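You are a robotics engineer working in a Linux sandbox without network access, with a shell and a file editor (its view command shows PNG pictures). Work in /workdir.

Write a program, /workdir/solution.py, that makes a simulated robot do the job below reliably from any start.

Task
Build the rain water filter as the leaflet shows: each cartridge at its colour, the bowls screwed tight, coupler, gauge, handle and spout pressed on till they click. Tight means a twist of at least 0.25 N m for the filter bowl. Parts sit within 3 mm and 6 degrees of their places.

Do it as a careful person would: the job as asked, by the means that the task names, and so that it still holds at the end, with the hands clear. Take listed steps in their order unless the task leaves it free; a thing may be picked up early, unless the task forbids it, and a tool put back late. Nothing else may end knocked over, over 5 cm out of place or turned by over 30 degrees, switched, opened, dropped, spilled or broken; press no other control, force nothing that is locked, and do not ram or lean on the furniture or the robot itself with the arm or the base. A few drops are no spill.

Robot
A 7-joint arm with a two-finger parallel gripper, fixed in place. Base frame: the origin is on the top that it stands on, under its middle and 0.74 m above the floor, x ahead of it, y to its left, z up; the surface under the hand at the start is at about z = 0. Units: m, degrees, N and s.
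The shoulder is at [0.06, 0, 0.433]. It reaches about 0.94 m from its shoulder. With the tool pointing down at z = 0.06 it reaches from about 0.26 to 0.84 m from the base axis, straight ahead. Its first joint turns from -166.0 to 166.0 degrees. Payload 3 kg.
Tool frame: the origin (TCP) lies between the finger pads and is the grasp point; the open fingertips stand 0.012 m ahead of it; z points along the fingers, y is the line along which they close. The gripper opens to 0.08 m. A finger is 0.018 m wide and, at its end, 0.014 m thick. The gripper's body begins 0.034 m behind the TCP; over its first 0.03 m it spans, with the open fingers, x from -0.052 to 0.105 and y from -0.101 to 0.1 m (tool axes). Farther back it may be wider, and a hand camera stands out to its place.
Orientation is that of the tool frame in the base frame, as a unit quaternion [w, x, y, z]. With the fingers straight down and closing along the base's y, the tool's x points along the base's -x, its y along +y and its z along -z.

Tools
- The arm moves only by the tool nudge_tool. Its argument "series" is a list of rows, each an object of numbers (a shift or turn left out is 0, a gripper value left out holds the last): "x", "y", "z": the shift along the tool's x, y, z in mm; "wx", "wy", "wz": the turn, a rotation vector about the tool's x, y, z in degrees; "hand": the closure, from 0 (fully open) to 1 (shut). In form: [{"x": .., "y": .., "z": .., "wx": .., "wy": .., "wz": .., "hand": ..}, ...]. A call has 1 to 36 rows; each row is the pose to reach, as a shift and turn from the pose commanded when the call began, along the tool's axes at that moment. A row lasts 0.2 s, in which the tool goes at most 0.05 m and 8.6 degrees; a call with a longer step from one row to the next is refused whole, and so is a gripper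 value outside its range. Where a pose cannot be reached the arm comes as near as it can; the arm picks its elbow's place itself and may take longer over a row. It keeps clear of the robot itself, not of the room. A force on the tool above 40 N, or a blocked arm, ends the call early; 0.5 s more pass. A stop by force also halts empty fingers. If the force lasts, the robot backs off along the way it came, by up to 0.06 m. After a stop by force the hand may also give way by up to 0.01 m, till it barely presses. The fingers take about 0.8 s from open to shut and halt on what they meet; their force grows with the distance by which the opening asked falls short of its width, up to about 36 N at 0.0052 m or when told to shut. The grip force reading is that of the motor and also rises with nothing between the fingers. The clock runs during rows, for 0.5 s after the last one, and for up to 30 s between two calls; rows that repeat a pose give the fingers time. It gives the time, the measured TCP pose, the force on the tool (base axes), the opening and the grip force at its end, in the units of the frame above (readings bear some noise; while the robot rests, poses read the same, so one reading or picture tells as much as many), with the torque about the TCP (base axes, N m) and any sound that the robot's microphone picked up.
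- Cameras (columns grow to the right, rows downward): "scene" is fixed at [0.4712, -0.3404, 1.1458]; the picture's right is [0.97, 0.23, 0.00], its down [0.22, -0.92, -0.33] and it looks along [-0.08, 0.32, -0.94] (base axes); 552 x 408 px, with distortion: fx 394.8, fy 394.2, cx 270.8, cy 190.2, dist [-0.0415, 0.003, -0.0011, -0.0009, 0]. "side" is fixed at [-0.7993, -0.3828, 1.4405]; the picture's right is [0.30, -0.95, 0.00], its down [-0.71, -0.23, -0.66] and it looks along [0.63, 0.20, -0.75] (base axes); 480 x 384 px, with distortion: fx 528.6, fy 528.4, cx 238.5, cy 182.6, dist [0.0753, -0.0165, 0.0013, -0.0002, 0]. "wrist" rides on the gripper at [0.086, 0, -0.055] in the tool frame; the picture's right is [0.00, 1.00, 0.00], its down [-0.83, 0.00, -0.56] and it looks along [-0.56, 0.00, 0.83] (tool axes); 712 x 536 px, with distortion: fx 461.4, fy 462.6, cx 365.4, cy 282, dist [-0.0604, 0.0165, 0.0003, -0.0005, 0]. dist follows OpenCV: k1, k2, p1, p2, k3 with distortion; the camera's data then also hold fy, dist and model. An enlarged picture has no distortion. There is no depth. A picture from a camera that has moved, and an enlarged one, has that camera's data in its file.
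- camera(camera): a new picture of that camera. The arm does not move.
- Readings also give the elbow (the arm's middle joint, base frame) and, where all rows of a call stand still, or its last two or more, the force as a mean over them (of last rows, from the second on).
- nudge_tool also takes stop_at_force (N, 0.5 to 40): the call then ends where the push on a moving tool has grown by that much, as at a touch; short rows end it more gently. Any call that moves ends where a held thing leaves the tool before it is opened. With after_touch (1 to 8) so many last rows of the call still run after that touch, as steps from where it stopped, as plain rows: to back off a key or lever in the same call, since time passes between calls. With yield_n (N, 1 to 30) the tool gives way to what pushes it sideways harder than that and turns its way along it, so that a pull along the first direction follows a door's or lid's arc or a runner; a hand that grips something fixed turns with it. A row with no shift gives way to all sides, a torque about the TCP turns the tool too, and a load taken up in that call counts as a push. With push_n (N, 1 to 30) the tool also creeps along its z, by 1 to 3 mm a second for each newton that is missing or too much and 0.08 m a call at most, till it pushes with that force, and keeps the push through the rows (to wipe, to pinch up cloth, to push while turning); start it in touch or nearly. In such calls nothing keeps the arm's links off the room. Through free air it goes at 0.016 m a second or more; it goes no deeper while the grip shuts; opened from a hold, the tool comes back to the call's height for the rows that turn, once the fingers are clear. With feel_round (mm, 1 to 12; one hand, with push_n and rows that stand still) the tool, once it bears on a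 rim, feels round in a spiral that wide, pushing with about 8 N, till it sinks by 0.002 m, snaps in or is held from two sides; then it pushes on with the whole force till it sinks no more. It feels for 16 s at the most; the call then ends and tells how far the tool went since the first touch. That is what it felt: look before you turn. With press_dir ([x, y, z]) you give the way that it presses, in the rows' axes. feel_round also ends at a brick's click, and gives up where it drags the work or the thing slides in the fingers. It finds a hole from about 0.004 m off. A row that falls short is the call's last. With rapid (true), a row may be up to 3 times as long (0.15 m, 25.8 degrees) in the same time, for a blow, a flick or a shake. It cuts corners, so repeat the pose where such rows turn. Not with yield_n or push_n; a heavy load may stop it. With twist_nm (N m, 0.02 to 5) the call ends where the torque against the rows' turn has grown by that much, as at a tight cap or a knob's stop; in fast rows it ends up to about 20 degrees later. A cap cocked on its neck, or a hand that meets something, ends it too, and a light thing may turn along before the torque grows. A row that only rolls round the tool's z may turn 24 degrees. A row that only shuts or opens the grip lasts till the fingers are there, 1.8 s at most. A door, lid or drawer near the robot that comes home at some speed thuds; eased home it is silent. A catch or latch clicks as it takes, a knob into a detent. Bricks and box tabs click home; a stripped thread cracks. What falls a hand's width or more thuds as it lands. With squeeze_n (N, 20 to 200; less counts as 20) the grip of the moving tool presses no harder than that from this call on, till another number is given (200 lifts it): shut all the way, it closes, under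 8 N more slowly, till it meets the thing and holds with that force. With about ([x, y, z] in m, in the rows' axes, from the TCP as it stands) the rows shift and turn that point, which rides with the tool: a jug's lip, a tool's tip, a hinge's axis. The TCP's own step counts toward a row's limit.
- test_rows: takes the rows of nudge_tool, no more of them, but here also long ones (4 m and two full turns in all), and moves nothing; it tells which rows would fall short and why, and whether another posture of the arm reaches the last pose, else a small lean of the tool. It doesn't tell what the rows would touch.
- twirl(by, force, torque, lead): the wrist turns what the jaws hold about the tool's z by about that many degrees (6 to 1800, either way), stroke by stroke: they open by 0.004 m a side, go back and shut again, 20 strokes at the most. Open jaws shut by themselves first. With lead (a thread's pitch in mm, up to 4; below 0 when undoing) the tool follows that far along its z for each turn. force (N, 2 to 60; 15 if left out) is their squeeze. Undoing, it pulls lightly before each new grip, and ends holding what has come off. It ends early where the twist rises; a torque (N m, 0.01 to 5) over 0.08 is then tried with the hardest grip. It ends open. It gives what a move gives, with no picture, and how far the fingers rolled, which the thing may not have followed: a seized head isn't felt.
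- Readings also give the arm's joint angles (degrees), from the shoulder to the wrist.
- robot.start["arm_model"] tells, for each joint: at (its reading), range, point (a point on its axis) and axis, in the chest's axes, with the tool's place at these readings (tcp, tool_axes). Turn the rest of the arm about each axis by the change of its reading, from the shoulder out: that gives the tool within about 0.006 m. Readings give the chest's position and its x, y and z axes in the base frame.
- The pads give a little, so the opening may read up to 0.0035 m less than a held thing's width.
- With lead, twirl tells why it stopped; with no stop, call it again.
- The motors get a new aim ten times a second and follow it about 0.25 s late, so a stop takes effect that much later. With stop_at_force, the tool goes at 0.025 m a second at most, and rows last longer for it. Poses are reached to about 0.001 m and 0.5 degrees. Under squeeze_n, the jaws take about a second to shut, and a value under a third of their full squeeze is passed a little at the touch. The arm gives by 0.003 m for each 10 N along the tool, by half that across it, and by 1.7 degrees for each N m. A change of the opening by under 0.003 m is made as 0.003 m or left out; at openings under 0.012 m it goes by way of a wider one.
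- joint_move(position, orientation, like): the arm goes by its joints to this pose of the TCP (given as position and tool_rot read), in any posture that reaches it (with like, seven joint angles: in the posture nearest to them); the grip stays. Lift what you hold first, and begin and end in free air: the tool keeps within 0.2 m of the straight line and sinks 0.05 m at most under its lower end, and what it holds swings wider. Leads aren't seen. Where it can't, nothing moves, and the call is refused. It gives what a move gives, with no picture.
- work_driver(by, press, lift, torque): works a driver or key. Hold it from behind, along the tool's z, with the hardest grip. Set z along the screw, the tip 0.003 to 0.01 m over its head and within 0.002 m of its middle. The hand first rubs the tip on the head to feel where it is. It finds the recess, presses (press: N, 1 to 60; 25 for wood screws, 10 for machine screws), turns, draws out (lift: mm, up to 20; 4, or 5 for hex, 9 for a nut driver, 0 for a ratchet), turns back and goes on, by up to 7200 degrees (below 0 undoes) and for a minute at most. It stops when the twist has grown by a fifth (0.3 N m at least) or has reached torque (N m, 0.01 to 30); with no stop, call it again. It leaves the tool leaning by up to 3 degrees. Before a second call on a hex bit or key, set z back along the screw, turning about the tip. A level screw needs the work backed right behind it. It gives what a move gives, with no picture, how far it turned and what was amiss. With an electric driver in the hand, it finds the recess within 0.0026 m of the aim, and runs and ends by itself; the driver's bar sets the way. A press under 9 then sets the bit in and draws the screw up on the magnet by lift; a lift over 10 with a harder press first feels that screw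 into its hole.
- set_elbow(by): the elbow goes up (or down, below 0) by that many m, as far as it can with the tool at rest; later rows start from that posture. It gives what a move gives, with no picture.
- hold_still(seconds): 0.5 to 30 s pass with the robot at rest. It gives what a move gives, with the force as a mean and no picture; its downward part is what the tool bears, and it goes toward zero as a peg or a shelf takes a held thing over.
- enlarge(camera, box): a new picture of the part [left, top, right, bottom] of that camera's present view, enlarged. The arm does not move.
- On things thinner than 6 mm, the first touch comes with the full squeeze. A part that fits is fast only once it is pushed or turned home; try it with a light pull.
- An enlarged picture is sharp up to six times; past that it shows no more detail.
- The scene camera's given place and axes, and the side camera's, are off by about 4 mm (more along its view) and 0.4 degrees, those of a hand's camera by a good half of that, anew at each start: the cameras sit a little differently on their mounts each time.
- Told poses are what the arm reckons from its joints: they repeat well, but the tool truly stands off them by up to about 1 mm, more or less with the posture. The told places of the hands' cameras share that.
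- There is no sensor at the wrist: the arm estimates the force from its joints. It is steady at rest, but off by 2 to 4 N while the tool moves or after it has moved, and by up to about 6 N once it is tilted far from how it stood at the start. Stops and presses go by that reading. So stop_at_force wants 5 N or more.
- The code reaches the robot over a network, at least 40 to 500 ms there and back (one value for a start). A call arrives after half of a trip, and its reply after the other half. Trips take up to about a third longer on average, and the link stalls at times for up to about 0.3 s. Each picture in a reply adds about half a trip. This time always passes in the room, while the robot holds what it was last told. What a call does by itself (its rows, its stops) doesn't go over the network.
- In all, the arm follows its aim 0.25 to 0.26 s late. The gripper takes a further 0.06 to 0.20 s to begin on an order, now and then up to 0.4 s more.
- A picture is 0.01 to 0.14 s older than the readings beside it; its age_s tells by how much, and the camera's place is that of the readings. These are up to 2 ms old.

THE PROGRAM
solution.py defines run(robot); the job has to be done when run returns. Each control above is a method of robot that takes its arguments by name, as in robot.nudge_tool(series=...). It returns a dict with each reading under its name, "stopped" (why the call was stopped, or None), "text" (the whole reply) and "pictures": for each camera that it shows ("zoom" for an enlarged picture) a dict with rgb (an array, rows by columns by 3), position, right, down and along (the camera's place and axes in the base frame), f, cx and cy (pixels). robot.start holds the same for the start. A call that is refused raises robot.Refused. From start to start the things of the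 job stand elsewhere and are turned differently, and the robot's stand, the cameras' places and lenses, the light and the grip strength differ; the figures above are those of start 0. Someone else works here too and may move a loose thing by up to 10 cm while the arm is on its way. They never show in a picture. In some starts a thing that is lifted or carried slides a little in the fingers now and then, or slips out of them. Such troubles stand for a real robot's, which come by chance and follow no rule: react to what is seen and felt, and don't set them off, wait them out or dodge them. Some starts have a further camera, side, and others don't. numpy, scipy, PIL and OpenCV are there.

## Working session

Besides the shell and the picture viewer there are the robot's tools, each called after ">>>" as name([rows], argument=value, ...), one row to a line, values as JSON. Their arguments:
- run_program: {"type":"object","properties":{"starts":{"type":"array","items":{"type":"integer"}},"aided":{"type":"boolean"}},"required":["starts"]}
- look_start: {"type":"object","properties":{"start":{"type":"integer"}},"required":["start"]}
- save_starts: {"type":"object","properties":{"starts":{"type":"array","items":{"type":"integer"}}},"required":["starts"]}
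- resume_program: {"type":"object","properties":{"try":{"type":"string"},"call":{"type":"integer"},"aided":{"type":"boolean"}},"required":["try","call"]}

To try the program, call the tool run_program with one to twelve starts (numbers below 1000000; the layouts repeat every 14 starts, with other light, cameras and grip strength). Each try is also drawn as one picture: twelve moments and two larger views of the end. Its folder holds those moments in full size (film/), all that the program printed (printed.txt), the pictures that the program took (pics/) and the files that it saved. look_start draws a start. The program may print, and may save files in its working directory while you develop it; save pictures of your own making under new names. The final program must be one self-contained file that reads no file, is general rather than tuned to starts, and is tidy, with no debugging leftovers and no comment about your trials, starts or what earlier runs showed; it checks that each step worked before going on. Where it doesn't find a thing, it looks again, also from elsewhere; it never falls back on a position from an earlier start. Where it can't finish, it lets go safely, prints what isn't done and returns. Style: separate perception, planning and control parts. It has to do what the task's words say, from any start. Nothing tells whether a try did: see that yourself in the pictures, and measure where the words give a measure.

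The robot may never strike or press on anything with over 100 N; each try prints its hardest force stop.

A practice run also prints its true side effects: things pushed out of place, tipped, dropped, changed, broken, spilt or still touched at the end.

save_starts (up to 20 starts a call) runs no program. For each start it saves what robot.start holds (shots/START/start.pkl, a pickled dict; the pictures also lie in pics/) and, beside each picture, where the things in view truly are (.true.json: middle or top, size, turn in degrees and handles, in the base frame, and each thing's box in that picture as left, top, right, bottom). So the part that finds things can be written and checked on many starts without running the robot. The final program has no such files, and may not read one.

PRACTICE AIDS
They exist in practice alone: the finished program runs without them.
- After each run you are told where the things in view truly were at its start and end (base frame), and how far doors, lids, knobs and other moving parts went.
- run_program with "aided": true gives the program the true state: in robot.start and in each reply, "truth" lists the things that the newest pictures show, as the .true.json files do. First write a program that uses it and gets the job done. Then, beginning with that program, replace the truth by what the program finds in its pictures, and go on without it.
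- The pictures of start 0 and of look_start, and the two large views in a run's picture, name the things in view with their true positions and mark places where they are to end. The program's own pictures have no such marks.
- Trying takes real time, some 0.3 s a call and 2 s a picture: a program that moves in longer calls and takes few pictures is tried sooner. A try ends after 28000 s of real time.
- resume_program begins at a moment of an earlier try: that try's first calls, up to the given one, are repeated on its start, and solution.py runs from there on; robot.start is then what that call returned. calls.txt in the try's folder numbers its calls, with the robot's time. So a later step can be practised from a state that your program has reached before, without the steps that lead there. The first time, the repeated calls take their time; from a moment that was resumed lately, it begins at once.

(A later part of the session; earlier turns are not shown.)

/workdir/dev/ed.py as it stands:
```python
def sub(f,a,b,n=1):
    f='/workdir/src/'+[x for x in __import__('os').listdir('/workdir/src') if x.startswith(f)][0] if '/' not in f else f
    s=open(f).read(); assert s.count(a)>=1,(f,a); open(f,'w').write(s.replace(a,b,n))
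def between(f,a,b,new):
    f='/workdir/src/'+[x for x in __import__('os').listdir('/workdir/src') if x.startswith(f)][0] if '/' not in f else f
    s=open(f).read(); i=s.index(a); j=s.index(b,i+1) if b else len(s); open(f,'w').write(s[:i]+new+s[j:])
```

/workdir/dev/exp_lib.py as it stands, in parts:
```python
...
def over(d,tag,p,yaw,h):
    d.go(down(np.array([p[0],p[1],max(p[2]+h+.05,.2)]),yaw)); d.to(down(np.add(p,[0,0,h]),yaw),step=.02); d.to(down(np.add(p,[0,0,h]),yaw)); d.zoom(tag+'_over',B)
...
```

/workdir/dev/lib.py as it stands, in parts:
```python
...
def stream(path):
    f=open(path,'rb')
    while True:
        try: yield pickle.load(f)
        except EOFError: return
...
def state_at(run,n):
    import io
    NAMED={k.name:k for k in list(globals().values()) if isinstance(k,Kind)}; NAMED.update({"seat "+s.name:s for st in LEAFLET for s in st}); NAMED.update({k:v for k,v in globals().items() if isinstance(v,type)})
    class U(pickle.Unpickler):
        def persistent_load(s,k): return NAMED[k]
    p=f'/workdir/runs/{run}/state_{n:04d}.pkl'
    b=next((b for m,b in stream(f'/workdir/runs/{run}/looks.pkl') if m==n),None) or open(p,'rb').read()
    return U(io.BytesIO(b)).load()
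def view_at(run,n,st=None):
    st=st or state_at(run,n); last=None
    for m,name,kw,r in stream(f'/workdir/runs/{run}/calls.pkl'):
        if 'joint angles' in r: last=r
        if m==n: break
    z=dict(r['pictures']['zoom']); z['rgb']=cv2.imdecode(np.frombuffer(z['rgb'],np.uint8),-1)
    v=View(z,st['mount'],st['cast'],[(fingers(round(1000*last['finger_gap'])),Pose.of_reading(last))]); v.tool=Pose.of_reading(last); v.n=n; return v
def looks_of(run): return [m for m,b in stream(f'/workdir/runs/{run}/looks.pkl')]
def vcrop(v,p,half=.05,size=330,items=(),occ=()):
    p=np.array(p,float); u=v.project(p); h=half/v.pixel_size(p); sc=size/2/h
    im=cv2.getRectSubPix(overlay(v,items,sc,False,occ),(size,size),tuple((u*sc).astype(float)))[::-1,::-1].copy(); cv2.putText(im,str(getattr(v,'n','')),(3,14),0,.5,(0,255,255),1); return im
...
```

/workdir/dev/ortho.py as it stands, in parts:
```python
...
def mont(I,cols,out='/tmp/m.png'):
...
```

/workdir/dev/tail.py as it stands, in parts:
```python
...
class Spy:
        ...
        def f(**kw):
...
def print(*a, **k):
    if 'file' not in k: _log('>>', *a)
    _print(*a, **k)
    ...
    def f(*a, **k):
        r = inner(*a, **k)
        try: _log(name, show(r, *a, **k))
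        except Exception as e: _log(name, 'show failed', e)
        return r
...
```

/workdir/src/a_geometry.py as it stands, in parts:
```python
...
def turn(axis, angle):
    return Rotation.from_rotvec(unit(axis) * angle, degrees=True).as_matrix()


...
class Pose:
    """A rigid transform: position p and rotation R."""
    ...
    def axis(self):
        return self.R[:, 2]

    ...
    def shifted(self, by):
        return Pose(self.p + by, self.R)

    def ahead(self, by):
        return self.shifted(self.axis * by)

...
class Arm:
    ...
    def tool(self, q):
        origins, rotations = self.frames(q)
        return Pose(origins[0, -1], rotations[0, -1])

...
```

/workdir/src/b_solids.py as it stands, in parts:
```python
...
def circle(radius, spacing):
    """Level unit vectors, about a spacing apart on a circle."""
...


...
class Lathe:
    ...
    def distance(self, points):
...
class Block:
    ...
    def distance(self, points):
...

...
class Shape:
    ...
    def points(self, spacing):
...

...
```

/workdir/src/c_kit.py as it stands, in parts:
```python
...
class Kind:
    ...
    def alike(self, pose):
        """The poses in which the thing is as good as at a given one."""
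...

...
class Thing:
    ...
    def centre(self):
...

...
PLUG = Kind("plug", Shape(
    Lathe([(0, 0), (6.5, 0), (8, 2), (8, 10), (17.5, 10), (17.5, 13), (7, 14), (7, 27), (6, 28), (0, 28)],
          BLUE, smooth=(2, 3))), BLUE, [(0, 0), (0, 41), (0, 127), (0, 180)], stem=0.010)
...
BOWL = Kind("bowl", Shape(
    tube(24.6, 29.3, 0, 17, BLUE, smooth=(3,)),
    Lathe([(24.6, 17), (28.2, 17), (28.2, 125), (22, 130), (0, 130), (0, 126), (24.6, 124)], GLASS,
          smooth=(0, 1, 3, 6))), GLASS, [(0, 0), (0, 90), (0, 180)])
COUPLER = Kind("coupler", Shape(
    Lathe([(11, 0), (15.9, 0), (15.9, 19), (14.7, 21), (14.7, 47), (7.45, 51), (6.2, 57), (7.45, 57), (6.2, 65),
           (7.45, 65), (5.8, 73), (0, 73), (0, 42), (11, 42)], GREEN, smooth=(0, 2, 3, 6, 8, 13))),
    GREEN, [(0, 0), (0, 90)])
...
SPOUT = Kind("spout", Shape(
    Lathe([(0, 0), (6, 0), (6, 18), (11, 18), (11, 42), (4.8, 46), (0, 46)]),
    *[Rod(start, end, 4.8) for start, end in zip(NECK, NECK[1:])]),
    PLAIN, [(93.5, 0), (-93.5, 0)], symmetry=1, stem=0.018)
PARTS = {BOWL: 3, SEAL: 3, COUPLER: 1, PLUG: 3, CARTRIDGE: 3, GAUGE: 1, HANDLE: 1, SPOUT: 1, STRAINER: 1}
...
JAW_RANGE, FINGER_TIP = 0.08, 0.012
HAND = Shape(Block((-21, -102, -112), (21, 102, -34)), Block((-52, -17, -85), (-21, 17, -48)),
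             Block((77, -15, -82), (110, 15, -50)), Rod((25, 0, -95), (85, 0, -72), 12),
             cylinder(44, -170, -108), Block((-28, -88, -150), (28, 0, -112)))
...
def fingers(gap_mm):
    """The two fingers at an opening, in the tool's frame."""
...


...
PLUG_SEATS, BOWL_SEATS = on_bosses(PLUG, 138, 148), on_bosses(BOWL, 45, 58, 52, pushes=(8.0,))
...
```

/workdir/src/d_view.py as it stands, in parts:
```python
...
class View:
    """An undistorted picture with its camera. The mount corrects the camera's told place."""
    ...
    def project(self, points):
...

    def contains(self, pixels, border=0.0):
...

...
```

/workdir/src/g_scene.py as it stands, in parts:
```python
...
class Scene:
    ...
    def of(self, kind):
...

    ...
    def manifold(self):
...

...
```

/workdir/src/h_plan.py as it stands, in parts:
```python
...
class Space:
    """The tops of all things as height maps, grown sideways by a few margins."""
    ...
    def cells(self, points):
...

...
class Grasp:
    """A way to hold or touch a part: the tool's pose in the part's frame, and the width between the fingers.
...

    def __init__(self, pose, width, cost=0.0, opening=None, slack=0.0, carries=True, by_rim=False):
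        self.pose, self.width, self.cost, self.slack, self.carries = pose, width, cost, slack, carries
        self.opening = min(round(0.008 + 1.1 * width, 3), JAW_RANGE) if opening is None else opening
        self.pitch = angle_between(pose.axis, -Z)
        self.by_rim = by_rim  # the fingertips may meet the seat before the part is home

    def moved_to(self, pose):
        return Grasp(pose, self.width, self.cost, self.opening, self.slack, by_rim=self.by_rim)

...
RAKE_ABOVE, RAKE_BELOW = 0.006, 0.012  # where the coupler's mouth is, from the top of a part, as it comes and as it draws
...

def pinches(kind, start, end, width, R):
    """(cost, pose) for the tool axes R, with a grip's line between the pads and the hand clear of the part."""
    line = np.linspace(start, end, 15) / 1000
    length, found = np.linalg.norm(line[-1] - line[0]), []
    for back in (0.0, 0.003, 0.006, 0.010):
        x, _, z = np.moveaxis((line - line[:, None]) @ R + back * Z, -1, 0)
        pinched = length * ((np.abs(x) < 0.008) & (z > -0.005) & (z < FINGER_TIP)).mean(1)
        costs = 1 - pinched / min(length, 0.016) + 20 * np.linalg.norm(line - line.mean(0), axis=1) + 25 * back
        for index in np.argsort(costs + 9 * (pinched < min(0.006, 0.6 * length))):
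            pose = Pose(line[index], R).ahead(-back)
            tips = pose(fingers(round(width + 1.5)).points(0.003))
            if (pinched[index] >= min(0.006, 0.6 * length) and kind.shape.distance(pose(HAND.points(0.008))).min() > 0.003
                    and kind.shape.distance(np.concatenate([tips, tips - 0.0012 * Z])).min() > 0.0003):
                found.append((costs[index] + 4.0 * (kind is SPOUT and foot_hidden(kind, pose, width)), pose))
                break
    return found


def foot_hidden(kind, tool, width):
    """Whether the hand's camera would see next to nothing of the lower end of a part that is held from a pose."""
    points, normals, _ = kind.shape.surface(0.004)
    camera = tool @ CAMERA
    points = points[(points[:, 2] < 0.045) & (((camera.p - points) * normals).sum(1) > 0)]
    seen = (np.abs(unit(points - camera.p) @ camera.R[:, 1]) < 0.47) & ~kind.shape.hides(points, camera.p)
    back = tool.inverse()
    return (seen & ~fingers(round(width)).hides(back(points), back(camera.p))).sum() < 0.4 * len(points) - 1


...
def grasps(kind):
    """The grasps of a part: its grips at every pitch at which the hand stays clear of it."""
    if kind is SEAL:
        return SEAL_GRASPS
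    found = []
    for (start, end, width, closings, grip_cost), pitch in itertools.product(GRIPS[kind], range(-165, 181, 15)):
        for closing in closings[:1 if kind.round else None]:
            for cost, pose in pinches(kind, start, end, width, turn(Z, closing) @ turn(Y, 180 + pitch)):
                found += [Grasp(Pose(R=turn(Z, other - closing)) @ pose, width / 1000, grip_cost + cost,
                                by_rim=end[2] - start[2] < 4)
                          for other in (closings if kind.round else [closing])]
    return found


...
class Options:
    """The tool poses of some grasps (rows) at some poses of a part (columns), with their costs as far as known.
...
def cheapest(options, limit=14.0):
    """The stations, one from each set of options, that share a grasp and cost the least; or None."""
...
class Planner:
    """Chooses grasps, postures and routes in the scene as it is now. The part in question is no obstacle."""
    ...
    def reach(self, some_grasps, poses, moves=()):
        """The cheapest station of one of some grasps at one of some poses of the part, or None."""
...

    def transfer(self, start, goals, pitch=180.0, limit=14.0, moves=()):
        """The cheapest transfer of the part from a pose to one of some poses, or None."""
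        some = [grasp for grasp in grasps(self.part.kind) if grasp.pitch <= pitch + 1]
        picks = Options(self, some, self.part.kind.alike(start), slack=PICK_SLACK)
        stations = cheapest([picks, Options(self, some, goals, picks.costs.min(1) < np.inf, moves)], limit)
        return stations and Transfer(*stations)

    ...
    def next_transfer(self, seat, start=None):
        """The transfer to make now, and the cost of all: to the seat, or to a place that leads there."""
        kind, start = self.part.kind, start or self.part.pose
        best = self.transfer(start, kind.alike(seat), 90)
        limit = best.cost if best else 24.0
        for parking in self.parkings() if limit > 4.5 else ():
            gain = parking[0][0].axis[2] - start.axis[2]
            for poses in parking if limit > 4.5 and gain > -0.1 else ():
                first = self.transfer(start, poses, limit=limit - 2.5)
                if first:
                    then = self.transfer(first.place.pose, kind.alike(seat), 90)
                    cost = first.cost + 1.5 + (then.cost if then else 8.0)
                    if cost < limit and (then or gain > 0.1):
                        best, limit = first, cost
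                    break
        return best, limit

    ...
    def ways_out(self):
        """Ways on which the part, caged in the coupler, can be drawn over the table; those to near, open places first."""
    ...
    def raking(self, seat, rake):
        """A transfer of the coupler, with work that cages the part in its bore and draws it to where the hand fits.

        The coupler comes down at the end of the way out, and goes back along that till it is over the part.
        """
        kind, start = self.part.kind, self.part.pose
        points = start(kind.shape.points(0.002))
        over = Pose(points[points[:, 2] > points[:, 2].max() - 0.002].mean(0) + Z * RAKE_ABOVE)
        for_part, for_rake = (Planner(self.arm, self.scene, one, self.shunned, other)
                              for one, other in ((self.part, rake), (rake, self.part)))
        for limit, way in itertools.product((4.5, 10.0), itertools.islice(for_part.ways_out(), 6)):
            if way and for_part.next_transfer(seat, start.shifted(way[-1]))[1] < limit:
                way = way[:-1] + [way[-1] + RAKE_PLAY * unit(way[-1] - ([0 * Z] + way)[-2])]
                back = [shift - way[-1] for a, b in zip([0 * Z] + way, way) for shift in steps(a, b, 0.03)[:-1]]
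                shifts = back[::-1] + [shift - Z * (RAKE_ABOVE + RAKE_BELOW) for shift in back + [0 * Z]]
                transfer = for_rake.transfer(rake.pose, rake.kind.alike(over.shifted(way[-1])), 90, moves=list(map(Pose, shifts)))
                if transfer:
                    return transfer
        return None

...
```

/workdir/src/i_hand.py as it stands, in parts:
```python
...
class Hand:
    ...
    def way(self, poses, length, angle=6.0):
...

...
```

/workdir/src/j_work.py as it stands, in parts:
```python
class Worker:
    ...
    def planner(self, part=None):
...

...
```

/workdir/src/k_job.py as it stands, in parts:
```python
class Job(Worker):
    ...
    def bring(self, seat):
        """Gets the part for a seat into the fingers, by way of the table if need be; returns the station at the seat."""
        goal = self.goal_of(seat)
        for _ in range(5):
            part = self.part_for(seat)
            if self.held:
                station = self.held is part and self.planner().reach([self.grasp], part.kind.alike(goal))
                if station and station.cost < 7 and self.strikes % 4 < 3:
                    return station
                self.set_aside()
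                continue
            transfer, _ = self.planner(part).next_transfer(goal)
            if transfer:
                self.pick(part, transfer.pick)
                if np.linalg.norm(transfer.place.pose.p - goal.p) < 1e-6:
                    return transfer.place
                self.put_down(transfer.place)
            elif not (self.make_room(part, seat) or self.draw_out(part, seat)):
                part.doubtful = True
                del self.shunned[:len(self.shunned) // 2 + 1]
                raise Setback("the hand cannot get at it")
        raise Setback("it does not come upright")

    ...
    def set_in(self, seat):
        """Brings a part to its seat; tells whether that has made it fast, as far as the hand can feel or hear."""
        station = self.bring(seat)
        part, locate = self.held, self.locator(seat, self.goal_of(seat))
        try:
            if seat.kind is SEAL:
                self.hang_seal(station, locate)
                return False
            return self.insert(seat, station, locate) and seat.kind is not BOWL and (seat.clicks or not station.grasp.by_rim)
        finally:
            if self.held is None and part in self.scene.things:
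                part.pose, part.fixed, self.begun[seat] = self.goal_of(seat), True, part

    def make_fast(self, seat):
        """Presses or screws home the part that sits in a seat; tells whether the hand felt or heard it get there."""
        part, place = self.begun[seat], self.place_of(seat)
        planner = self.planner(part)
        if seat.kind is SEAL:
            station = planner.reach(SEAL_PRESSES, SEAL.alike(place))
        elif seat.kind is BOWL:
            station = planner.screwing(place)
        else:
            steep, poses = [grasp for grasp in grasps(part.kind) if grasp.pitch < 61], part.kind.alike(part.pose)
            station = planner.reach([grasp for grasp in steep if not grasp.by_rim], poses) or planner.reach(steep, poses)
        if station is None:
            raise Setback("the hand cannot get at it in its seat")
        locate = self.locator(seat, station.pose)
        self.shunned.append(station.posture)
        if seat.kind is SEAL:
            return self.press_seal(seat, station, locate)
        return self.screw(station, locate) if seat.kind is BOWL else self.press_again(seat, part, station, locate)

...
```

```bash
cd /workdir; cat > /tmp/e.py <<'E'
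exec(open('/workdir/dev/ed.py').read())
between('h',"def pinches(","def foot_hidden(",'''def pinches(kind, start, end, width, R):
    """(cost, pose) for the tool axes R, with a grip's line between the pads and the hand clear of the part."""
    line = np.linspace(start, end, 15) / 1000
    length, found = np.linalg.norm(line[-1] - line[0]), []
    tips = fingers(round(width + 1.5)).points(0.003) @ R.T
    tips, hand = np.concatenate([tips, tips - 0.0012 * Z]), HAND.points(0.008) @ R.T
    for back in (0.0, 0.003, 0.006, 0.010):
        x, _, z = np.moveaxis((line - line[:, None]) @ R + back * Z, -1, 0)
        pinched = length * ((np.abs(x) < 0.008) & (z > -0.005) & (z < FINGER_TIP)).mean(1)
        costs = 1 - pinched / min(length, 0.016) + 20 * np.linalg.norm(line - line.mean(0), axis=1) + 25 * back
        for index in np.argsort(costs)[:15 if length < 0.02 else 8]:
            pose = Pose(line[index], R).ahead(-back)
            if (pinched[index] >= min(0.006, 0.6 * length) and kind.shape.distance(tips + pose.p).min() > 0.0003
                    and kind.shape.distance(hand + pose.p).min() > 0.003):
                found.append((costs[index] + 4.0 * (kind is SPOUT and foot_hidden(kind, pose, width)), pose))
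                break
    return found


''')
sub('h','''                found += [Grasp(Pose(R=turn(Z, other - closing)) @ pose, width / 1000, grip_cost + cost,
                                by_rim=end[2] - start[2] < 4)
''','''                too_low = pose(fingers(round(width)).corners)[:, 2].min() < kind.stem - 0.001
                found += [Grasp(Pose(R=turn(Z, other - closing)) @ pose, width / 1000, grip_cost + cost, inserts=not too_low)
''')
sub('h',"carries=True, by_rim=False):","carries=True, inserts=True):")
sub('h',"        self.by_rim = by_rim  # the fingertips may meet the seat before the part is home\n","        self.inserts = inserts and self.pitch < 91  # whether the fingers stay clear of the seat when the part goes home\n")
sub('h',"self.slack, by_rim=self.by_rim)","self.slack, inserts=self.inserts)")
sub('h','''    def transfer(self, start, goals, pitch=180.0, limit=14.0, moves=()):
        """The cheapest transfer of the part from a pose to one of some poses, or None."""
        some = [grasp for grasp in grasps(self.part.kind) if grasp.pitch <= pitch + 1]
''','''    def transfer(self, start, goals, inserting=False, limit=14.0, moves=()):
        """The cheapest transfer of the part from a pose to one of some poses, or None."""
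        some = [grasp for grasp in grasps(self.part.kind) if grasp.inserts or not inserting]
''')
sub('h',"kind.alike(seat), 90)","kind.alike(seat), True)",2)
sub('h',"over.shifted(way[-1])), 90, moves","over.shifted(way[-1])), True, moves")
sub('k',"station = self.held is part and self.planner()","station = self.held is part and self.grasp.inserts and self.planner()")
sub('k',"seat.kind is not BOWL and (seat.clicks or not station.grasp.by_rim)","seat.kind is not BOWL")
sub('k','''            steep, poses = [grasp for grasp in grasps(part.kind) if grasp.pitch < 61], part.kind.alike(part.pose)
            station = planner.reach([grasp for grasp in steep if not grasp.by_rim], poses) or planner.reach(steep, poses)
''','''            station = planner.reach([grasp for grasp in grasps(part.kind) if grasp.inserts], part.kind.alike(part.pose))
''')
E
python /tmp/e.py; grep -n "by_rim" src/* dev/*.py; cat dev/ortho.py | head -60; cat > /tmp/a.py <<'E'
exec(open('/workdir/dev/lib.py').read())
for k in PARTS:
    t=time.time(); G=grasps(k); print(k.name,len(G),sum(g.inserts for g in G),'%.1fs'%(time.time()-t))
E
python /tmp/a.py
```

```text
def ortho(view,pose,ext,res,grid=10):
    """picture of the plane z=0 of pose; ext=(x0,x1,y0,y1) mm; x right, y up"""
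    xs=np.arange(ext[0],ext[1],res); ys=np.arange(ext[3],ext[2],-res)
    gx,gy=np.meshgrid(xs,ys); P=pose(np.stack([gx,gy,0*gx],-1).reshape(-1,3)/1000)
    uv=view.project(P).reshape(gx.shape+(2,)).astype(np.float32)
    im=cv2.remap(view.rgb,uv[...,0],uv[...,1],cv2.INTER_LINEAR)[:,:,::-1].astype(np.uint8).copy()
    ov=im.copy()
    for x in range(int(np.ceil(ext[0]/grid))*grid,int(ext[1]),grid):
        u=int(round((x-ext[0])/res)); cv2.line(ov,(u,0),(u,len(ys)),(0,255,255),1); cv2.putText(im,str(x),(u+1,len(ys)-3),0,0.35,(0,255,255),1); cv2.putText(ov,str(x),(u+1,len(ys)-3),0,0.35,(0,255,255),1)
    for y in range(int(np.ceil(ext[2]/grid))*grid,int(ext[3]),grid):
        v=int(round((ext[3]-y)/res)); cv2.line(ov,(0,v),(len(xs),v),(0,255,255),1); cv2.putText(im,str(y),(1,v-2),0,0.35,(0,255,255),1); cv2.putText(ov,str(y),(1,v-2),0,0.35,(0,255,255),1)
    return cv2.addWeighted(im,0.7,ov,0.3,0)
def side(view,xy,ext,res,grid=5):
    p=np.array([xy[0],xy[1],0.]); n=view.pose.p-p; n[2]=0; n=unit(n)
    return ortho(view,Pose(p,np.column_stack([np.cross(Z,n),Z,n])),ext,res,grid)
def mont(I,cols,out='/tmp/m.png'):
    rows=[I[i:i+cols] for i in range(0,len(I),cols)]
    H=[max(i.shape[0] for i in r) for r in rows]; W=max(sum(i.shape[1]+3 for i in r) for r in rows)
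    M=np.zeros((sum(H)+3*len(H),W,3),np.uint8); y=0
    for r,h in zip(rows,H):
        x=0
        for i in r: M[y:y+i.shape[0],x:x+i.shape[1]]=i; x+=i.shape[1]+3
        y+=h+3
    cv2.imwrite(out,M)
def overlay(view,items,scale=1,flip=True,occ=()):
    im=cv2.resize(view.rgb[:,:,::-1].astype(np.uint8),None,fx=scale,fy=scale,interpolation=cv2.INTER_CUBIC if scale>1 else cv2.INTER_AREA)
    for sh,pose in items:
        for u in view.outline(sh,pose,occ)[1]:
            cv2.circle(im,(int(round(((u[0]+.5)*scale-.5)*16)),int(round(((u[1]+.5)*scale-.5)*16))),12,(0,255,0),-1,cv2.LINE_AA,4)
    return im[::-1,::-1].copy() if flip else im
bowl 126 64 0.8s
seal 6 6 0.0s
coupler 216 108 0.3s
plug 146 43 0.2s
cartridge 104 72 0.2s
gauge 2304 1152 0.1s
handle 483 292 1.9s
spout 1364 573 29.8s
strainer 163 42 0.2s
```

```bash
cd /workdir; cat > /tmp/e.py <<'E'
exec(open('/workdir/dev/ed.py').read())
sub('h',"[:15 if length < 0.02 else 8]","[:15 if length < 0.015 else 8]")
E
python /tmp/e.py; cat >> dev/lib.py <<'E'
def plan_pic(S,c,half=.2,size=500,but=(),marks=()):
    sp=Space(S,but); c=np.array(c,float); n=size
    xs=np.linspace(half,-half,n); P=np.dstack([c[0]+xs[:,None]+0*xs[None],c[1]+xs[None]+0*xs[:,None],np.zeros((n,n))])
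    h=sp.maps[0][sp.cells(P)]; im=cv2.applyColorMap(np.uint8(np.clip(np.sqrt(np.maximum(h,0)/.16),0,1)*255),cv2.COLORMAP_TURBO)
    for m in marks:
        u=(int((half-(m[1]-c[1]))/2/half*n),int((half-(m[0]-c[0]))/2/half*n)); cv2.circle(im,u,3,(255,255,255),-1)
    return im
E
cat > /tmp/a.py <<'E'
exec(open('/workdir/dev/lib.py').read())
ims=[]
for run,n,k in (('037_start53',415,PLUG),):
    st=state_at(run,n); S=st['scene']; p=[t for t in S.of(k) if not t.fixed][0]; v=view_at(run,n,st)
    ims+=[plan_pic(S,p.centre),vcrop(v,p.centre,.1,500,[p.body])]
print(grep:=[l for l in open('/workdir/runs/037_start54/log.txt') if 'plug' in l or '====' in l][:6])
L=looks_of('037_start54'); n=L[-8]; st=state_at('037_start54',n); S=st['scene']; p=min(S.of(PLUG),key=lambda t:np.linalg.norm(t.centre[:2]-(0.168,-0.072))); v=view_at('037_start54',n,st)
ims+=[plan_pic(S,p.centre)]
L=looks_of('037_start44'); print(L[-30:])
mont(ims,3)
E
python /tmp/a.py
```

```text
['   0    0 ===== survey [113 MB]\n', '  38  131 study plug [263.  99.  14.] doubt False shade 0.00\n', '  38  131 study plug [ 297. -153.   14.] doubt False shade 0.00\n', '  38  131 study plug [169. -71.  15.] doubt True shade 0.00\n', '  52  221 find_again plug [167.8 -72.    0.1] d [-0.8 -0.7 -0.4] tilt 0\n', '  52  221 study plug [168. -72.  14.] doubt False shade 0.00\n']
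[1608, 1610, 1613, 1616, 1618, 1620, 1622, 1624, 1626, 1628, 1630, 1632, 1634, 1638, 1640, 1642, 1644, 1649, 1651, 1653, 1655, 1657, 1659, 1662, 1664, 1666, 1670, 1675, 1677, 1679]
```

View /tmp/m.png

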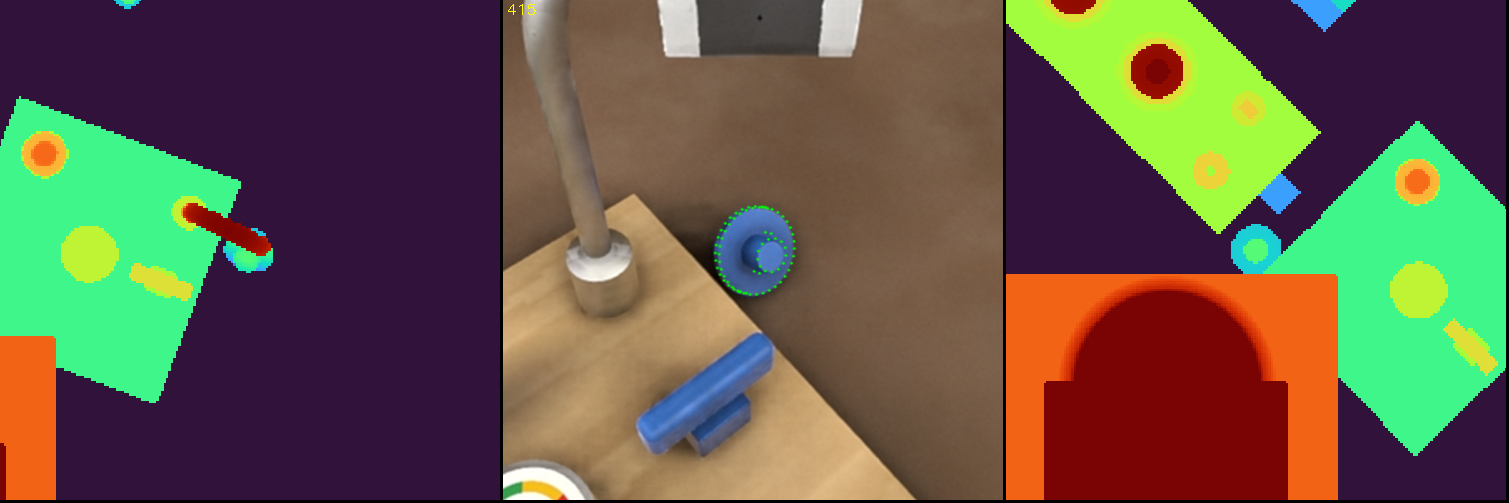

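```bash
cd /workdir; grep -n "=====\|>>" runs/037_start54/log.txt | head -12; cat > /tmp/a.py <<'E'
exec(open('/workdir/dev/lib.py').read())
import os
n=sorted(int(f[6:10]) for f in os.listdir('/workdir/runs/037_start54') if f.startswith('state_'))[2]
st=state_at('037_start54',n); S=st['scene']; arm=st['arm']; p=min(S.of(PLUG),key=lambda t:np.linalg.norm(t.centre[:2]-(0.168,-0.072))); rake=S.of(COUPLER)[0]
goal=S.manifold.pose@PLUG_SEATS[1].pose
fp=Planner(arm,S,p,(),rake); fr=Planner(arm,S,rake,(),p); marks=[]
start=p.pose; points=start(PLUG.shape.points(0.002)); over=Pose(points[points[:, 2] > points[:, 2].max() - 0.002].mean(0) + Z * RAKE_ABOVE)
G=[g for g in grasps(COUPLER) if g.inserts]
for way in itertools.islice(fp.ways_out(),8):
    c=fp.next_transfer(goal,start.shifted(way[-1]))[1]; print([np.round(w[:2]*1000) for w in way],round(c,1)); marks+=[p.centre+w for w in way]
for d in [(0,0),(-.008,.015),(-.012,.03),(-.008,.05),(0.005,.08),(0.02,.11),(.02,-.015),(.04,-.035)]:
    pose=over.shifted(np.array([*d,-0.018])); o=Options(fr,G,COUPLER.alike(pose)); ok=np.argwhere(o.costs<np.inf)
    res={}
    for gi,pi in ok:
        g=G[gi]; key=(round(g.width*1000),round(g.pitch*np.sign(g.pose.axis[0]))); res.setdefault(key,set()).add(int(pi)*15)
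    s=cheapest([o]); print(d,{k:len(v) for k,v in res.items()}, s and (round(s[0].cost,1),round(s[0].grasp.width*1000),round(s[0].grasp.pitch),np.round(s[0].tool.axis,2)))
mont([plan_pic(S,p.centre,marks=marks,size=700)],1)
E
python /tmp/a.py
```

```text
1:   0    0 ===== survey [113 MB]
41:  66  237 ===== clearing [749 MB]
42:  66  273 ===== seal 3 [749 MB]
62: 115  361 ===== seal 2 [749 MB]
82: 163  431 ===== seal 1 [749 MB]
100: 208  502 ===== cartridge 3 [749 MB]
114: 235  548 ===== cartridge 2 [749 MB]
128: 259  593 ===== cartridge 1 [749 MB]
132: 265  604 >> cartridge 1: it is not where it was
133: 266  606 ===== cartridge 1 [749 MB]
150: 295  666 ===== plug 3 [749 MB]
164: 325  718 ===== plug 2 [749 MB]
[array([8., 0.]), array([ 20., -12.])] 24.0
[array([4., 4.]), array([ 0., 12.]), array([ 0., 48.]), array([ 28., 108.]), array([ 28., 188.]), array([ 60., 220.]), array([ 72., 220.])] 1.8
[array([4., 4.]), array([ 0., 12.]), array([ 0., 48.]), array([ 28., 108.]), array([ 28., 196.]), array([ 36., 216.]), array([ 72., 252.])] 1.6
[array([4., 4.]), array([ 0., 12.]), array([ 0., 48.]), array([ 28., 108.]), array([ 28., 192.]), array([ 72., 236.]), array([100., 236.])] 1.7
[array([4., 4.]), array([ 0., 12.]), array([ 0., 48.]), array([ 28., 108.]), array([ 28., 196.]), array([ 40., 224.]), array([ 92., 276.])] 1.2
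[array([4., 4.]), array([ 0., 12.]), array([ 0., 48.]), array([ 28., 108.]), array([ 28., 196.]), array([ 92., 260.]), array([120., 260.])] 1.0
[array([4., 4.]), array([ 0., 12.]), array([ 0., 48.]), array([ 28., 108.]), array([ 28., 192.]), array([ 72., 236.]), array([128., 236.]), array([132., 232.])] 1.6
[array([4., 4.]), array([ 0., 12.]), array([ 0., 48.]), array([ 28., 108.]), array([ 28., 196.]), array([ 32., 204.]), array([100., 272.]), array([148., 272.])] 0.9
(0, 0) {(29, 30): 1, (29, 15): 1, (29, -45): 2, (15, 30): 3, (15, 15): 2, (15, -30): 1, (15, -45): 3, (15, -60): 2, (15, -75): 2} (np.float64(3.1), 15, 60, array([-0.84,  0.22, -0.5 ]))
(-0.008, 0.015) {(15, 30): 1, (15, -45): 1} None
(-0.012, 0.03) {} None
(-0.008, 0.05) {(15, 30): 1} None
(0.005, 0.08) {(29, -45): 2, (15, 30): 5, (15, -45): 5, (15, -60): 3, (15, -75): 2} (np.float64(2.7), 15, 60, array([-0.87,  0.  , -0.5 ]))
(0.02, 0.11) {(29, 30): 1, (29, 15): 2, (29, -45): 3, (15, 45): 1, (15, 30): 6, (15, 15): 6, (15, 0): 3, (15, -15): 1, (15, -30): 2, (15, -45): 5, (15, -60): 5, (15, -75): 2} (np.float64(1.7), 15, 60, array([-0.75, -0.43, -0.5 ]))
(0.02, -0.015) {(29, 45): 1, (29, 30): 3, (29, 15): 3, (29, 0): 2, (29, -15): 2, (29, -30): 4, (29, -45): 3, (29, -60): 1, (15, 60): 1, (15, 45): 5, (15, 30): 8, (15, 15): 7, (15, 0): 5, (15, -15): 6, (15, -30): 8, (15, -45): 8, (15, -60): 6, (15, -75): 5, (15, -90): 2} (np.float64(2.4), 29, 15, array([-0.25,  0.07, -0.97]))
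(0.04, -0.035) {(29, 45): 3, (29, 30): 7, (29, 15): 5, (29, 0): 6, (29, -15): 5, (29, -30): 7, (29, -45): 6, (29, -60): 3, (29, -75): 1, (15, 60): 1, (15, 45): 7, (15, 30): 12, (15, 15): 14, (15, 0): 13, (15, -15): 18, (15, -30): 12, (15, -45): 10, (15, -60): 9, (15, -75): 7, (15, -90): 4} (np.float64(1.1), 29, 45, array([-0.35,  0.61, -0.71]))
```

View /tmp/m.png

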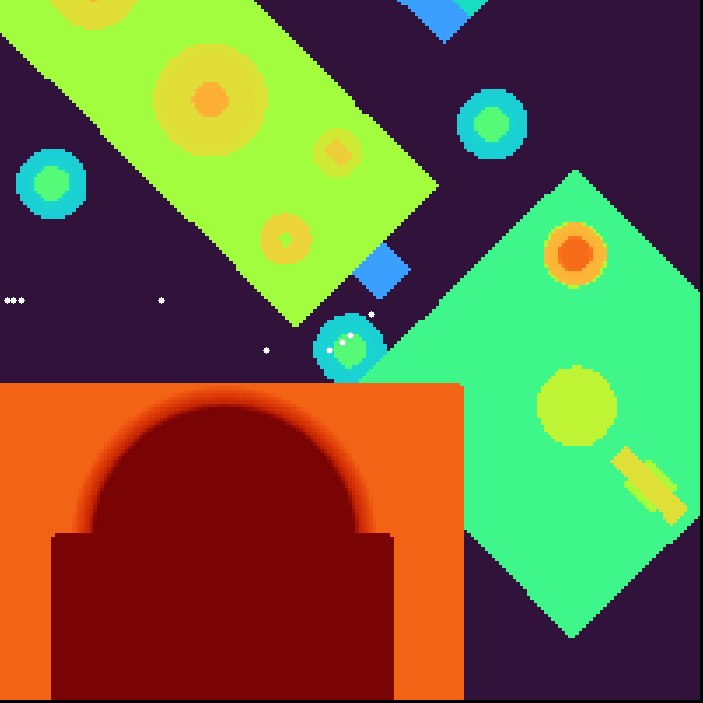

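```bash
cd /workdir; cat src/g_scene.py
```

```text
def brightness(view, points):
    """The log brightness of those points that a view shows."""
    rows, columns, _ = view.cells(view.project(points[view.visible(points)]))
    return np.log(view.rgb[rows, columns].mean(-1) + 8.0)


def dial_turned(view, pose, screens=()):
    """The gauge's pose, turned about its axis so that the coloured arcs of its dial lie as a view shows them."""
    def features(tints):
        slope = ndimage.gaussian_filter1d(tints, 4, axis=-2, order=1, mode="wrap")
        return np.concatenate([tints - tints.mean(-2, keepdims=True), 30 * slope], -1) * (1, 2, 1, 2)

    drawn = np.zeros((360, 2))
    for start, end, tint in DIAL_ARCS:
        drawn[np.arange(start, end)] = tint
    ring = np.array([DIAL_RADIUS * heading(angle + 0.5) + DIAL_HEIGHT * Z for angle in range(360)])
    shown = ndimage.minimum_filter1d(view.visible(pose(ring), screens), 15, mode="wrap")
    if shown.mean() < 0.5 or unit(view.pose.p - pose.p) @ pose.axis < 0.25:
        return pose
    shifts = np.array([(x, y, 0) for x, y in itertools.product(steps(-0.0015, 0.0015, 0.0005), repeat=2)])
    pixels = view.project(pose(ring + shifts[:, None])).astype(np.float32)
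    seen = features(cv2.remap(view.tints(), pixels, None, cv2.INTER_LINEAR)) * shown[:, None]
    turned = np.array([np.roll(features(drawn), angle, 0) * shown[:, None] for angle in range(360)])
    seen, turned = seen.reshape(len(shifts), -1), unit(turned.reshape(360, -1))
    likeness = unit(seen) @ turned.T
    merit = likeness * np.linalg.norm(seen, axis=1, keepdims=True)
    best = np.unravel_index(merit.argmax(), merit.shape)
    return pose @ Pose(R=turn(Z, best[1])) if likeness[best] > 0.55 else pose


def fit_held(view, part, tool):
    """Where a part sits in the fingers: it may have slid along the pads, most of all lengthwise, and turned between them."""
    def fit_about(pose, slide, swing, tries):
        return EdgeFitter([view], shape, pose, doubt((slide, 0.0005, slide), (twist, swing, twist)), tool).run(tries)

    def evidence(fit):
        """The edges that are met, less those that are not. Edges across the part tell the most about a slide."""
        sighting = Sighting(view, shape, fit.pose, (), 0.0003)
        across = np.minimum(np.abs(unit(sighting.slope) @ fit.pose.axis) / 0.4, 1) ** 2
        return (1 + 1.5 * across) @ (sighting.trust(0.0) - 0.35), len(across)

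    shape, twist = part.kind.shape, 0.7 if part.kind.round else 2.5
    low, high = shape.bounds[:, 2] - part.pose.inverse()(tool.p)[2]
    fits = [fit_about(part.pose, 0.0015, 2.0, 500), fit_about(part.pose, 0.006, 10.0, 4000)]
    fits += [fit_about(part.pose.ahead(-slid), 0.002, 3.0, 500)
             for slid in steps(-0.048, 0.048, 0.006) if low - 0.004 < slid < high + 0.008 and abs(slid) > 0.004]
    sums, counts = np.array([evidence(fit) for fit in fits]).T
    merits = sums / (counts.max() + 6) + 0.4 * np.array([fit.support for fit in fits])
    fit = fit_about(fits[merits.argmax()].pose, 0.003, 5.0, 1500) if merits.max() > merits[0] + 0.055 else fits[0]
    return Fit(dial_turned(view, fit.pose), fit.support) if part.kind is GAUGE else fit


class Scene:
    """What is known of the table and of the things on it."""

    FURNITURE = {MANIFOLD: DECK, HOLDER: HOLDER_TOP, RACK: 0.01, BOARD: 0.002}
    PLAIN_TO_SEE, SURE, LIKELY = 0.62, 0.5, 0.38  # shares of edges that are met

    def __init__(self):
        self.things, self.table = [Thing(STAND, Pose(), fixed=True)], None
        self.lost_at, self.mishaps = [], 0  # where parts have been lost, and how many in all
        self.sockets = {}  # for a kind of part, its hole in the block of fittings
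        self.random = np.random.default_rng(0)

    def of(self, kind):
        return [thing for thing in self.things if thing.kind is kind]

    @property
    def manifold(self):
        return self.of(MANIFOLD)[0]

    def missing(self):
        return [kind for kind, count in PARTS.items() if len(self.of(kind)) < count]

    def lose(self, part, place):
        self.things.remove(part)
        self.lost_at.append(place)
        self.mishaps += 1

    def with_things(self, more):
        scene = copy.copy(self)
        scene.things = self.things + more
        return scene

    def covers(self, views, but=()):
        return [Cover(view, [thing for thing in self.things if thing not in but], self.table) for view in views]

    def screens(self, point, but=()):
        """The bodies that may hide something at a point."""
        return [thing.body for thing in self.things if thing not in but
                and np.linalg.norm(thing.centre - point) < thing.kind.shape.size + 0.15]

    def on_table(self, points, slack):
        """Which points lie over the table, clear of its edge and near enough to matter."""
        local = (points - self.table.mean(0)) @ unit(self.table[[1, 3]] - self.table[0]).T
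        return (np.abs(local) < TABLE_TOP[2, :2] - 0.01 + slack).all(1) & (np.hypot(*points.T[:2]) < 1.1)

    def level(self, points):
        """The height of the top that things at these points would rest on."""
        heights = np.zeros(len(points))
        for kind, top in ((RACK, RACK_TOP), (HOLDER, HOLDER_TOP), (MANIFOLD, DECK)):
            for thing in self.of(kind):
                heights[(np.abs(thing.pose.inverse()(points)) < kind.shape.bounds[1])[:, :2].all(1)] = top
        return heights

    def holes(self, kind):
        """The upright poses that the block of fittings and the manifold offer a part."""
        places = [holder.pose @ Pose((HOLDER_PITCH * x, HOLDER_PITCH * y, HOLDER_TOP - kind.stem))
                  for holder in self.of(HOLDER) for x, y in itertools.product((-1, 0, 1), repeat=2)]
        places += [(self.manifold.pose @ seat.pose).shifted(Z * height) for step in LEAFLET for seat in step
                   for height in steps(0, seat.depth, 0.009) if seat.kind is kind and self.manifold.fixed and self.mishaps]
        return [place @ Pose(R=turn(Z, yaw)) for place in places for yaw in range(0, 1 if kind.round else 360, 15)]

    def find_furniture(self, views):
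        """Finds the table and the big things, and brings the views into line with them."""
        if self.table is None:
            self.table = Plan(self.covers(views), 0.0).table_corners()
        self.things = [thing for thing in self.things if thing.fixed or thing.kind in PARTS]
        for kind, height in self.FURNITURE.items():
            if not self.of(kind):
                score, pose = Plan(self.covers(views), height).match(kind)
                spread = doubt(np.array([0.025, 0.025, 0]) * kind.shape.size, (0, 0, 2))
                fit = max((EdgeFitter(views, kind.shape, pose @ Pose(R=turn(Z, yaw)), spread).run(800)
                           for yaw in (0, 180)), key=lambda fit: fit.support)
                if score > 0.3 and fit.support > 0.25:
                    self.things.append(Thing(kind, fit.pose))
        fit_mount(views, [thing for thing in self.things if thing.kind in self.FURNITURE], doubt(0, (0.01, 0.2, 0.2)))
        return all(map(self.of, self.FURNITURE))

    def candidates(self, views, kind, allowed, known=(), keep=12, leaning=False):
        """Fits of a kind that the views suggest, the best first. Known things are those that are looked for anew."""
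        seeds = self.holes(kind) + [thing.pose for thing in known]
        seeds = [pose for pose in seeds if allowed(pose(kind.shape.centre)[None], 0.0)[0]]
        search = PaintSearch(kind, self.covers(views, known), self.random)
        found = search.run(allowed, self.level, seeds, keep)
        poses = [pose for score, pose in found if score > 0.25]
        for centre in [pose(kind.shape.centre) for pose in poses if kind is PLUG]:
            if all(pose.axis[2] < 0.99 or np.linalg.norm(pose(kind.shape.centre) - centre) > 0.01 for pose in poses):
                poses.append(search.polish(Pose([*centre[:2], *self.level(centre[None])]))[1])
        fits = [self.fit_resting(views, kind, pose, known) for pose in poses]
        if leaning and all(fit.support < self.PLAIN_TO_SEE for fit in fits):
            fits += [self.fit_leaning(views, kind, pose, known)
                     for pose in [thing.pose for thing in known] + [pose for _, pose in found[:4]]]
        return sorted((fit for fit in fits if fit.support > self.LIKELY), key=lambda fit: -(
            fit.support + 0.5 * search.score(fit.pose)[0] + 0.1 * (fit.pose.axis[2] > 0.99 or kind.leans(fit.pose))))

    def settled(self, kind, pose):
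        """A pose, brought to rest on the top beneath it or in a hole of that, if it nearly does."""
        over = pose(kind.shape.points(kind.shape.size / 20))[:, 2].min() - self.level(pose(kind.shape.centre)[None])[0]
        over = min(over, over + kind.stem, key=abs)
        return pose.shifted(-Z * over) if abs(over) < 0.004 else pose

    def fit_resting(self, views, kind, pose, known=(), tries=200):
        """A fit near a pose. One that is a rest of the part stays so."""
        if kind.leans(pose):
            spread = doubt(0.002, 3)
        else:
            pose = self.settled(kind, pose)
            spread = doubt((0.002, 0.002, 0.0003), (0.5, 0.5, 4) if abs(pose.axis[2]) < 0.99 else (0, 0, 4 * (not kind.round)))
        return EdgeFitter(views, kind.shape, pose, spread, screens=self.screens(pose.p, known)).run(tries)

    def fit_leaning(self, views, kind, pose, known=()):
        """A fit, about a resting pose, of a part that may lean on something. Its freedom counts against it."""
        frame = Pose(pose(kind.shape.centre), axes_about(pose(kind.shape.centre) - views[-1].pose.p))
        spread = doubt((0.0025, 0.0025, 0.008), 12)
        fit = EdgeFitter(views, kind.shape, pose, spread, frame, self.screens(pose.p, known)).run(6000)
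        sunk = fit.pose(kind.shape.points(kind.shape.size / 20))[:, 2].min() < -0.004
        return Fit(fit.pose, fit.support - 0.12 if kind.leans(fit.pose) and not sunk else 0.0)

    def overlaps(self, kind, pose, but=()):
        points = pose(kind.shape.points(kind.shape.size / 6))
        return any((shape.distance(other.inverse()(points)) < -0.003).mean() > 0.03 or
                   (shape is kind.shape and np.linalg.norm(other(shape.centre) - pose(shape.centre)) < 0.02)
                   for shape, other in self.screens(pose.p, but) if shape is not HOLDER.shape)

    def find_parts(self, views):
        """Adds the missing parts that the views show: first the plain cases, then the doubtful ones."""
        for least, leaning in ((self.SURE, False), (self.SURE, False), (self.LIKELY, False), (self.SURE, True)):
            for kind in self.missing():
                for fit in self.candidates(views, kind, self.on_table, leaning=leaning):
                    if kind in self.missing() and fit.support > least and not self.overlaps(kind, fit.pose):
                        part = Thing(kind, fit.pose)
                        part.doubtful = (fit.support < self.SURE + 0.05 or kind is CARTRIDGE or leaning
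                                         or sum(self.shows(view, part) for view in views) < 2)
                        self.things.append(part)
                        self.study(views, part)

    def note_socket(self, part):
        """Remembers the hole in which the gauge or the spout stands: they do not stand well anywhere else."""
        if part.kind in (GAUGE, SPOUT) and part.pose.axis[2] > 0.99 and part.pose.p[2] < HOLDER_TOP - 0.008:
            if self.level(part.pose.p[None])[0] == HOLDER_TOP:
                self.sockets[part.kind] = Pose(part.pose.p)

    def study(self, views, thing):
        """Notes what a part's shape does not tell: a cartridge's shade, and how the gauge's dial is turned."""
        self.note_socket(thing)
        if thing.kind is CARTRIDGE:
            thing.shade = self.shade(views, thing)
        if thing.kind is GAUGE:
            for view in sorted(views, key=lambda view: -view.pixel_size(thing.centre)):
                thing.pose = dial_turned(view, thing.pose, self.screens(thing.centre, [thing]))

    def shows(self, view, thing):
        """Whether most of a thing would be in a view."""
        points = thing.pose(thing.kind.shape.points(thing.kind.shape.size / 4))
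        return view.visible(points, self.screens(thing.centre, [thing])).mean() > 0.5

    def in_sight(self, camera, thing):
        """Whether a thing lies near the middle of the picture of a camera at a pose."""
        return angle_between(camera.axis, thing.centre - camera.p) < 24

    def find_again(self, views, part, thorough):
        """The pose of a part near where it was, or None. A thorough look also tries other ways for it to lie."""
        kind, centre = part.kind, part.centre
        fit = self.fit_resting(views, kind, part.pose, [part])
        if thorough or fit.support < self.SURE:
            fits = [other for other in self.candidates(views, kind, lambda points, slack: np.linalg.norm(
                points - centre, axis=1) < 0.03 + slack, [part], 6, True) if not self.overlaps(kind, other.pose, [part])]
            if fits and fits[0].support > fit.support + (0.2 if fit.support > self.PLAIN_TO_SEE else 0.05):
                fit = fits[0]
        if fit.support < self.LIKELY:
            return None
        if kind is GAUGE:
            pose = Pose(fit.pose.p, turn_onto(part.pose.axis, fit.pose.axis) @ part.pose.R)
            return dial_turned(views[-1], pose, self.screens(centre, [part]))
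        return kind.nearest(fit.pose, part.pose) if kind.round else fit.pose

    def confirm(self, view, part):
        """Keeps or drops a doubtful part by a near view of its place."""
        if self.shows(view, part):
            pose, part.doubtful = self.find_again([view], part, True), False
            if pose is None:
                self.things.remove(part)
            else:
                part.pose = pose
                self.study([view], part)

    def refresh(self, views):
        """Drops the loose parts that the views show to be gone, and adds those that they show anew."""
        for thing in [thing for thing in self.things if thing.kind in PARTS and not thing.fixed]:
            showing = [view for view in views if self.shows(view, thing)]
            if showing and self.fit_resting(showing, thing.kind, thing.pose, [thing]).support < 0.3:
                self.things.remove(thing)
        self.find_parts(views)

    def calibrate(self, near, far):
        """The camera's mount, from near views of the furniture; all views and the furniture are set right with it."""
        mount, furniture = Pose(), [thing for thing in self.things if thing.kind in self.FURNITURE]
        for view in near + far:
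            view.adjust(mount, view.cast)
        self.manifold.pose = EdgeFitter(near, *self.manifold.body, doubt((0.004, 0.004, 0), (0, 0, 0.7))).run().pose
        mount = fit_mount(near, [self.manifold], doubt(0.003, 0.4))
        for view in near + far:
            view.adjust(mount, view.cast)
        for thing in furniture:
            if thing is not self.manifold:
                thing.pose = EdgeFitter(near + far, *thing.body, doubt((0.004, 0.004, 0), (0, 0, 1.5))).run().pose
        self.manifold.fixed = True
        return mount

    def correction(self, views, thing, point, held=None):
        """The small move that takes a fixed thing, about a point, to where near views show it."""
        spread = doubt((0.001, 0.001, 0.0005), 0.15 if thing.kind is MANIFOLD else (0.7, 0.7, 0))
        screens = [other.body for other in self.things if other not in (thing, held) and other.fixed and other.kind in PARTS]
        fit = EdgeFitter(views, *thing.body, spread, Pose(point), screens).run(400)
        return fit.pose @ thing.pose.inverse() if fit.support > 0.25 else Pose()

    def height_at(self, view, part, place, depth):
        """How far above its place a view shows a part to sit, or None if it is not there."""
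        place = self.correction([view], self.manifold, place.p) @ place
        screens = [(shape, pose.shifted(-0.0015 * Z)) for shape, pose in self.screens(place.p, [part])]
        spread = doubt((0.0005, 0.0005, 0.002), (1.0, 1.0, 0 if part.kind.round else 3))
        fits = [EdgeFitter([view], part.kind.shape, place.shifted(Z * height), spread, screens=screens, least_seen=0.25).run(300)
                for height in steps(0, depth, 0.006)]
        heights = [float((fit.pose(part.kind.shape.centre) - place(part.kind.shape.centre))[2]) for fit in fits]
        support, height = max(((fit.support, height) for fit, height in zip(fits, heights)),
                              key=lambda pair: pair[0] - 4 * abs(pair[1]))
        return height if support > self.LIKELY else None

    def shade(self, views, thing):
        """How bright the side of a cartridge is, against the table about it."""
        points, normals, _ = thing.kind.shape.surface(0.004)
        side = normals[:, :2] @ np.ones(2) != 0
        side &= (points * normals).sum(1) > 0.015
        points, normals = thing.pose(points[side]), normals[side] @ thing.pose.R.T
        shades = []
        for view in views:
            own = brightness(view, points[(unit(view.pose.p - points) * normals).sum(1) > 0.15])
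            table = np.log(view.rgb[view.paints[TABLE] > 150].mean(-1) + 8.0)
            if len(own) and len(table):
                shades += list(own - np.median(table))
        return np.median(shades) if shades else 0.0

    def label_shades(self, views):
        """How bright the colour label at each boss is, against the deck beside it."""
        patch = np.array([(x, y, DECK) for x in steps(-0.016, 0.016, 0.004) for y in (-0.002, 0.0, 0.002)])
        shades = []
        for x in BOSS_X:
            pairs = [[brightness(view, self.manifold.pose(patch + (x + shift, LABEL_Y, 0))) for shift in (0, 0.047)]
                     for view in views]
            shades.append(np.median([np.median(label) - np.median(deck) for label, deck in pairs if len(label) and len(deck)]))
        return shades
```

```bash
cd /workdir; grep -n "=====\|>>" runs/037_start44/log.txt | head -24; cat > /tmp/a.py <<'E'
exec(open('/workdir/dev/lib.py').read())
run='037_start44'; p=np.array([0.332,0.345,0.03]); L=set(looks_of(run)); st=state_at(run,sorted(L)[40]); ims=[]; last=None
for m,name,kw,r in stream(f'/workdir/runs/{run}/calls.pkl'):
    if 'joint angles' in r: last=r
    if name=='enlarge' and m>150:
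        z=dict(r['pictures']['zoom']); z['rgb']=cv2.imdecode(np.frombuffer(z['rgb'],np.uint8),-1); v=View(z,st['mount'],st['cast'],[]); v.n=m
        u=v.project(p)
        if v.contains(u) and 60<u[1]<400 and (p-v.pose.p)@v.pose.axis>0: ims.append(vcrop(v,p,.09,300))
        if len(ims)==10: break
mont(ims,5)
E
python /tmp/a.py
```

```text
1:   0    0 ===== survey [113 MB]
29:  58  205 ===== clearing [709 MB]
43:  97  307 ===== seal 3 [709 MB]
63: 149  391 ===== seal 2 [709 MB]
83: 204  478 ===== seal 1 [709 MB]
90: 223  506 >> seal 1: it has slipped out of the fingers
91: 223  506 ===== seal 1 [709 MB]
138: 362  704 >> seal 1: it is not to be found
139: 362  704 ===== seal 1 [709 MB]
184: 492  877 >> seal 1: it is not to be found
185: 492  877 ===== seal 1 [709 MB]
230: 624 1051 >> seal 1: it is not to be found
231: 624 1051 ===== seal 1 [709 MB]
276: 755 1222 >> seal 1: it is not to be found
277: 755 1222 ===== seal 1 [709 MB]
322: 885 1398 >> seal 1: it is not to be found
323: 885 1398 ===== seal 1 [709 MB]
368:1014 1588 >> seal 1: it is not to be found
369:1014 1588 ===== seal 1 [709 MB]
416:1147 1771 >> seal 1: it is not to be found
417:1147 1771 ===== seal 1 [709 MB]
462:1280 1951 >> seal 1: it is not to be found
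463:1280 1951 ===== seal 1 [709 MB]
512:1415 2133 >> seal 1: it is not to be found
```

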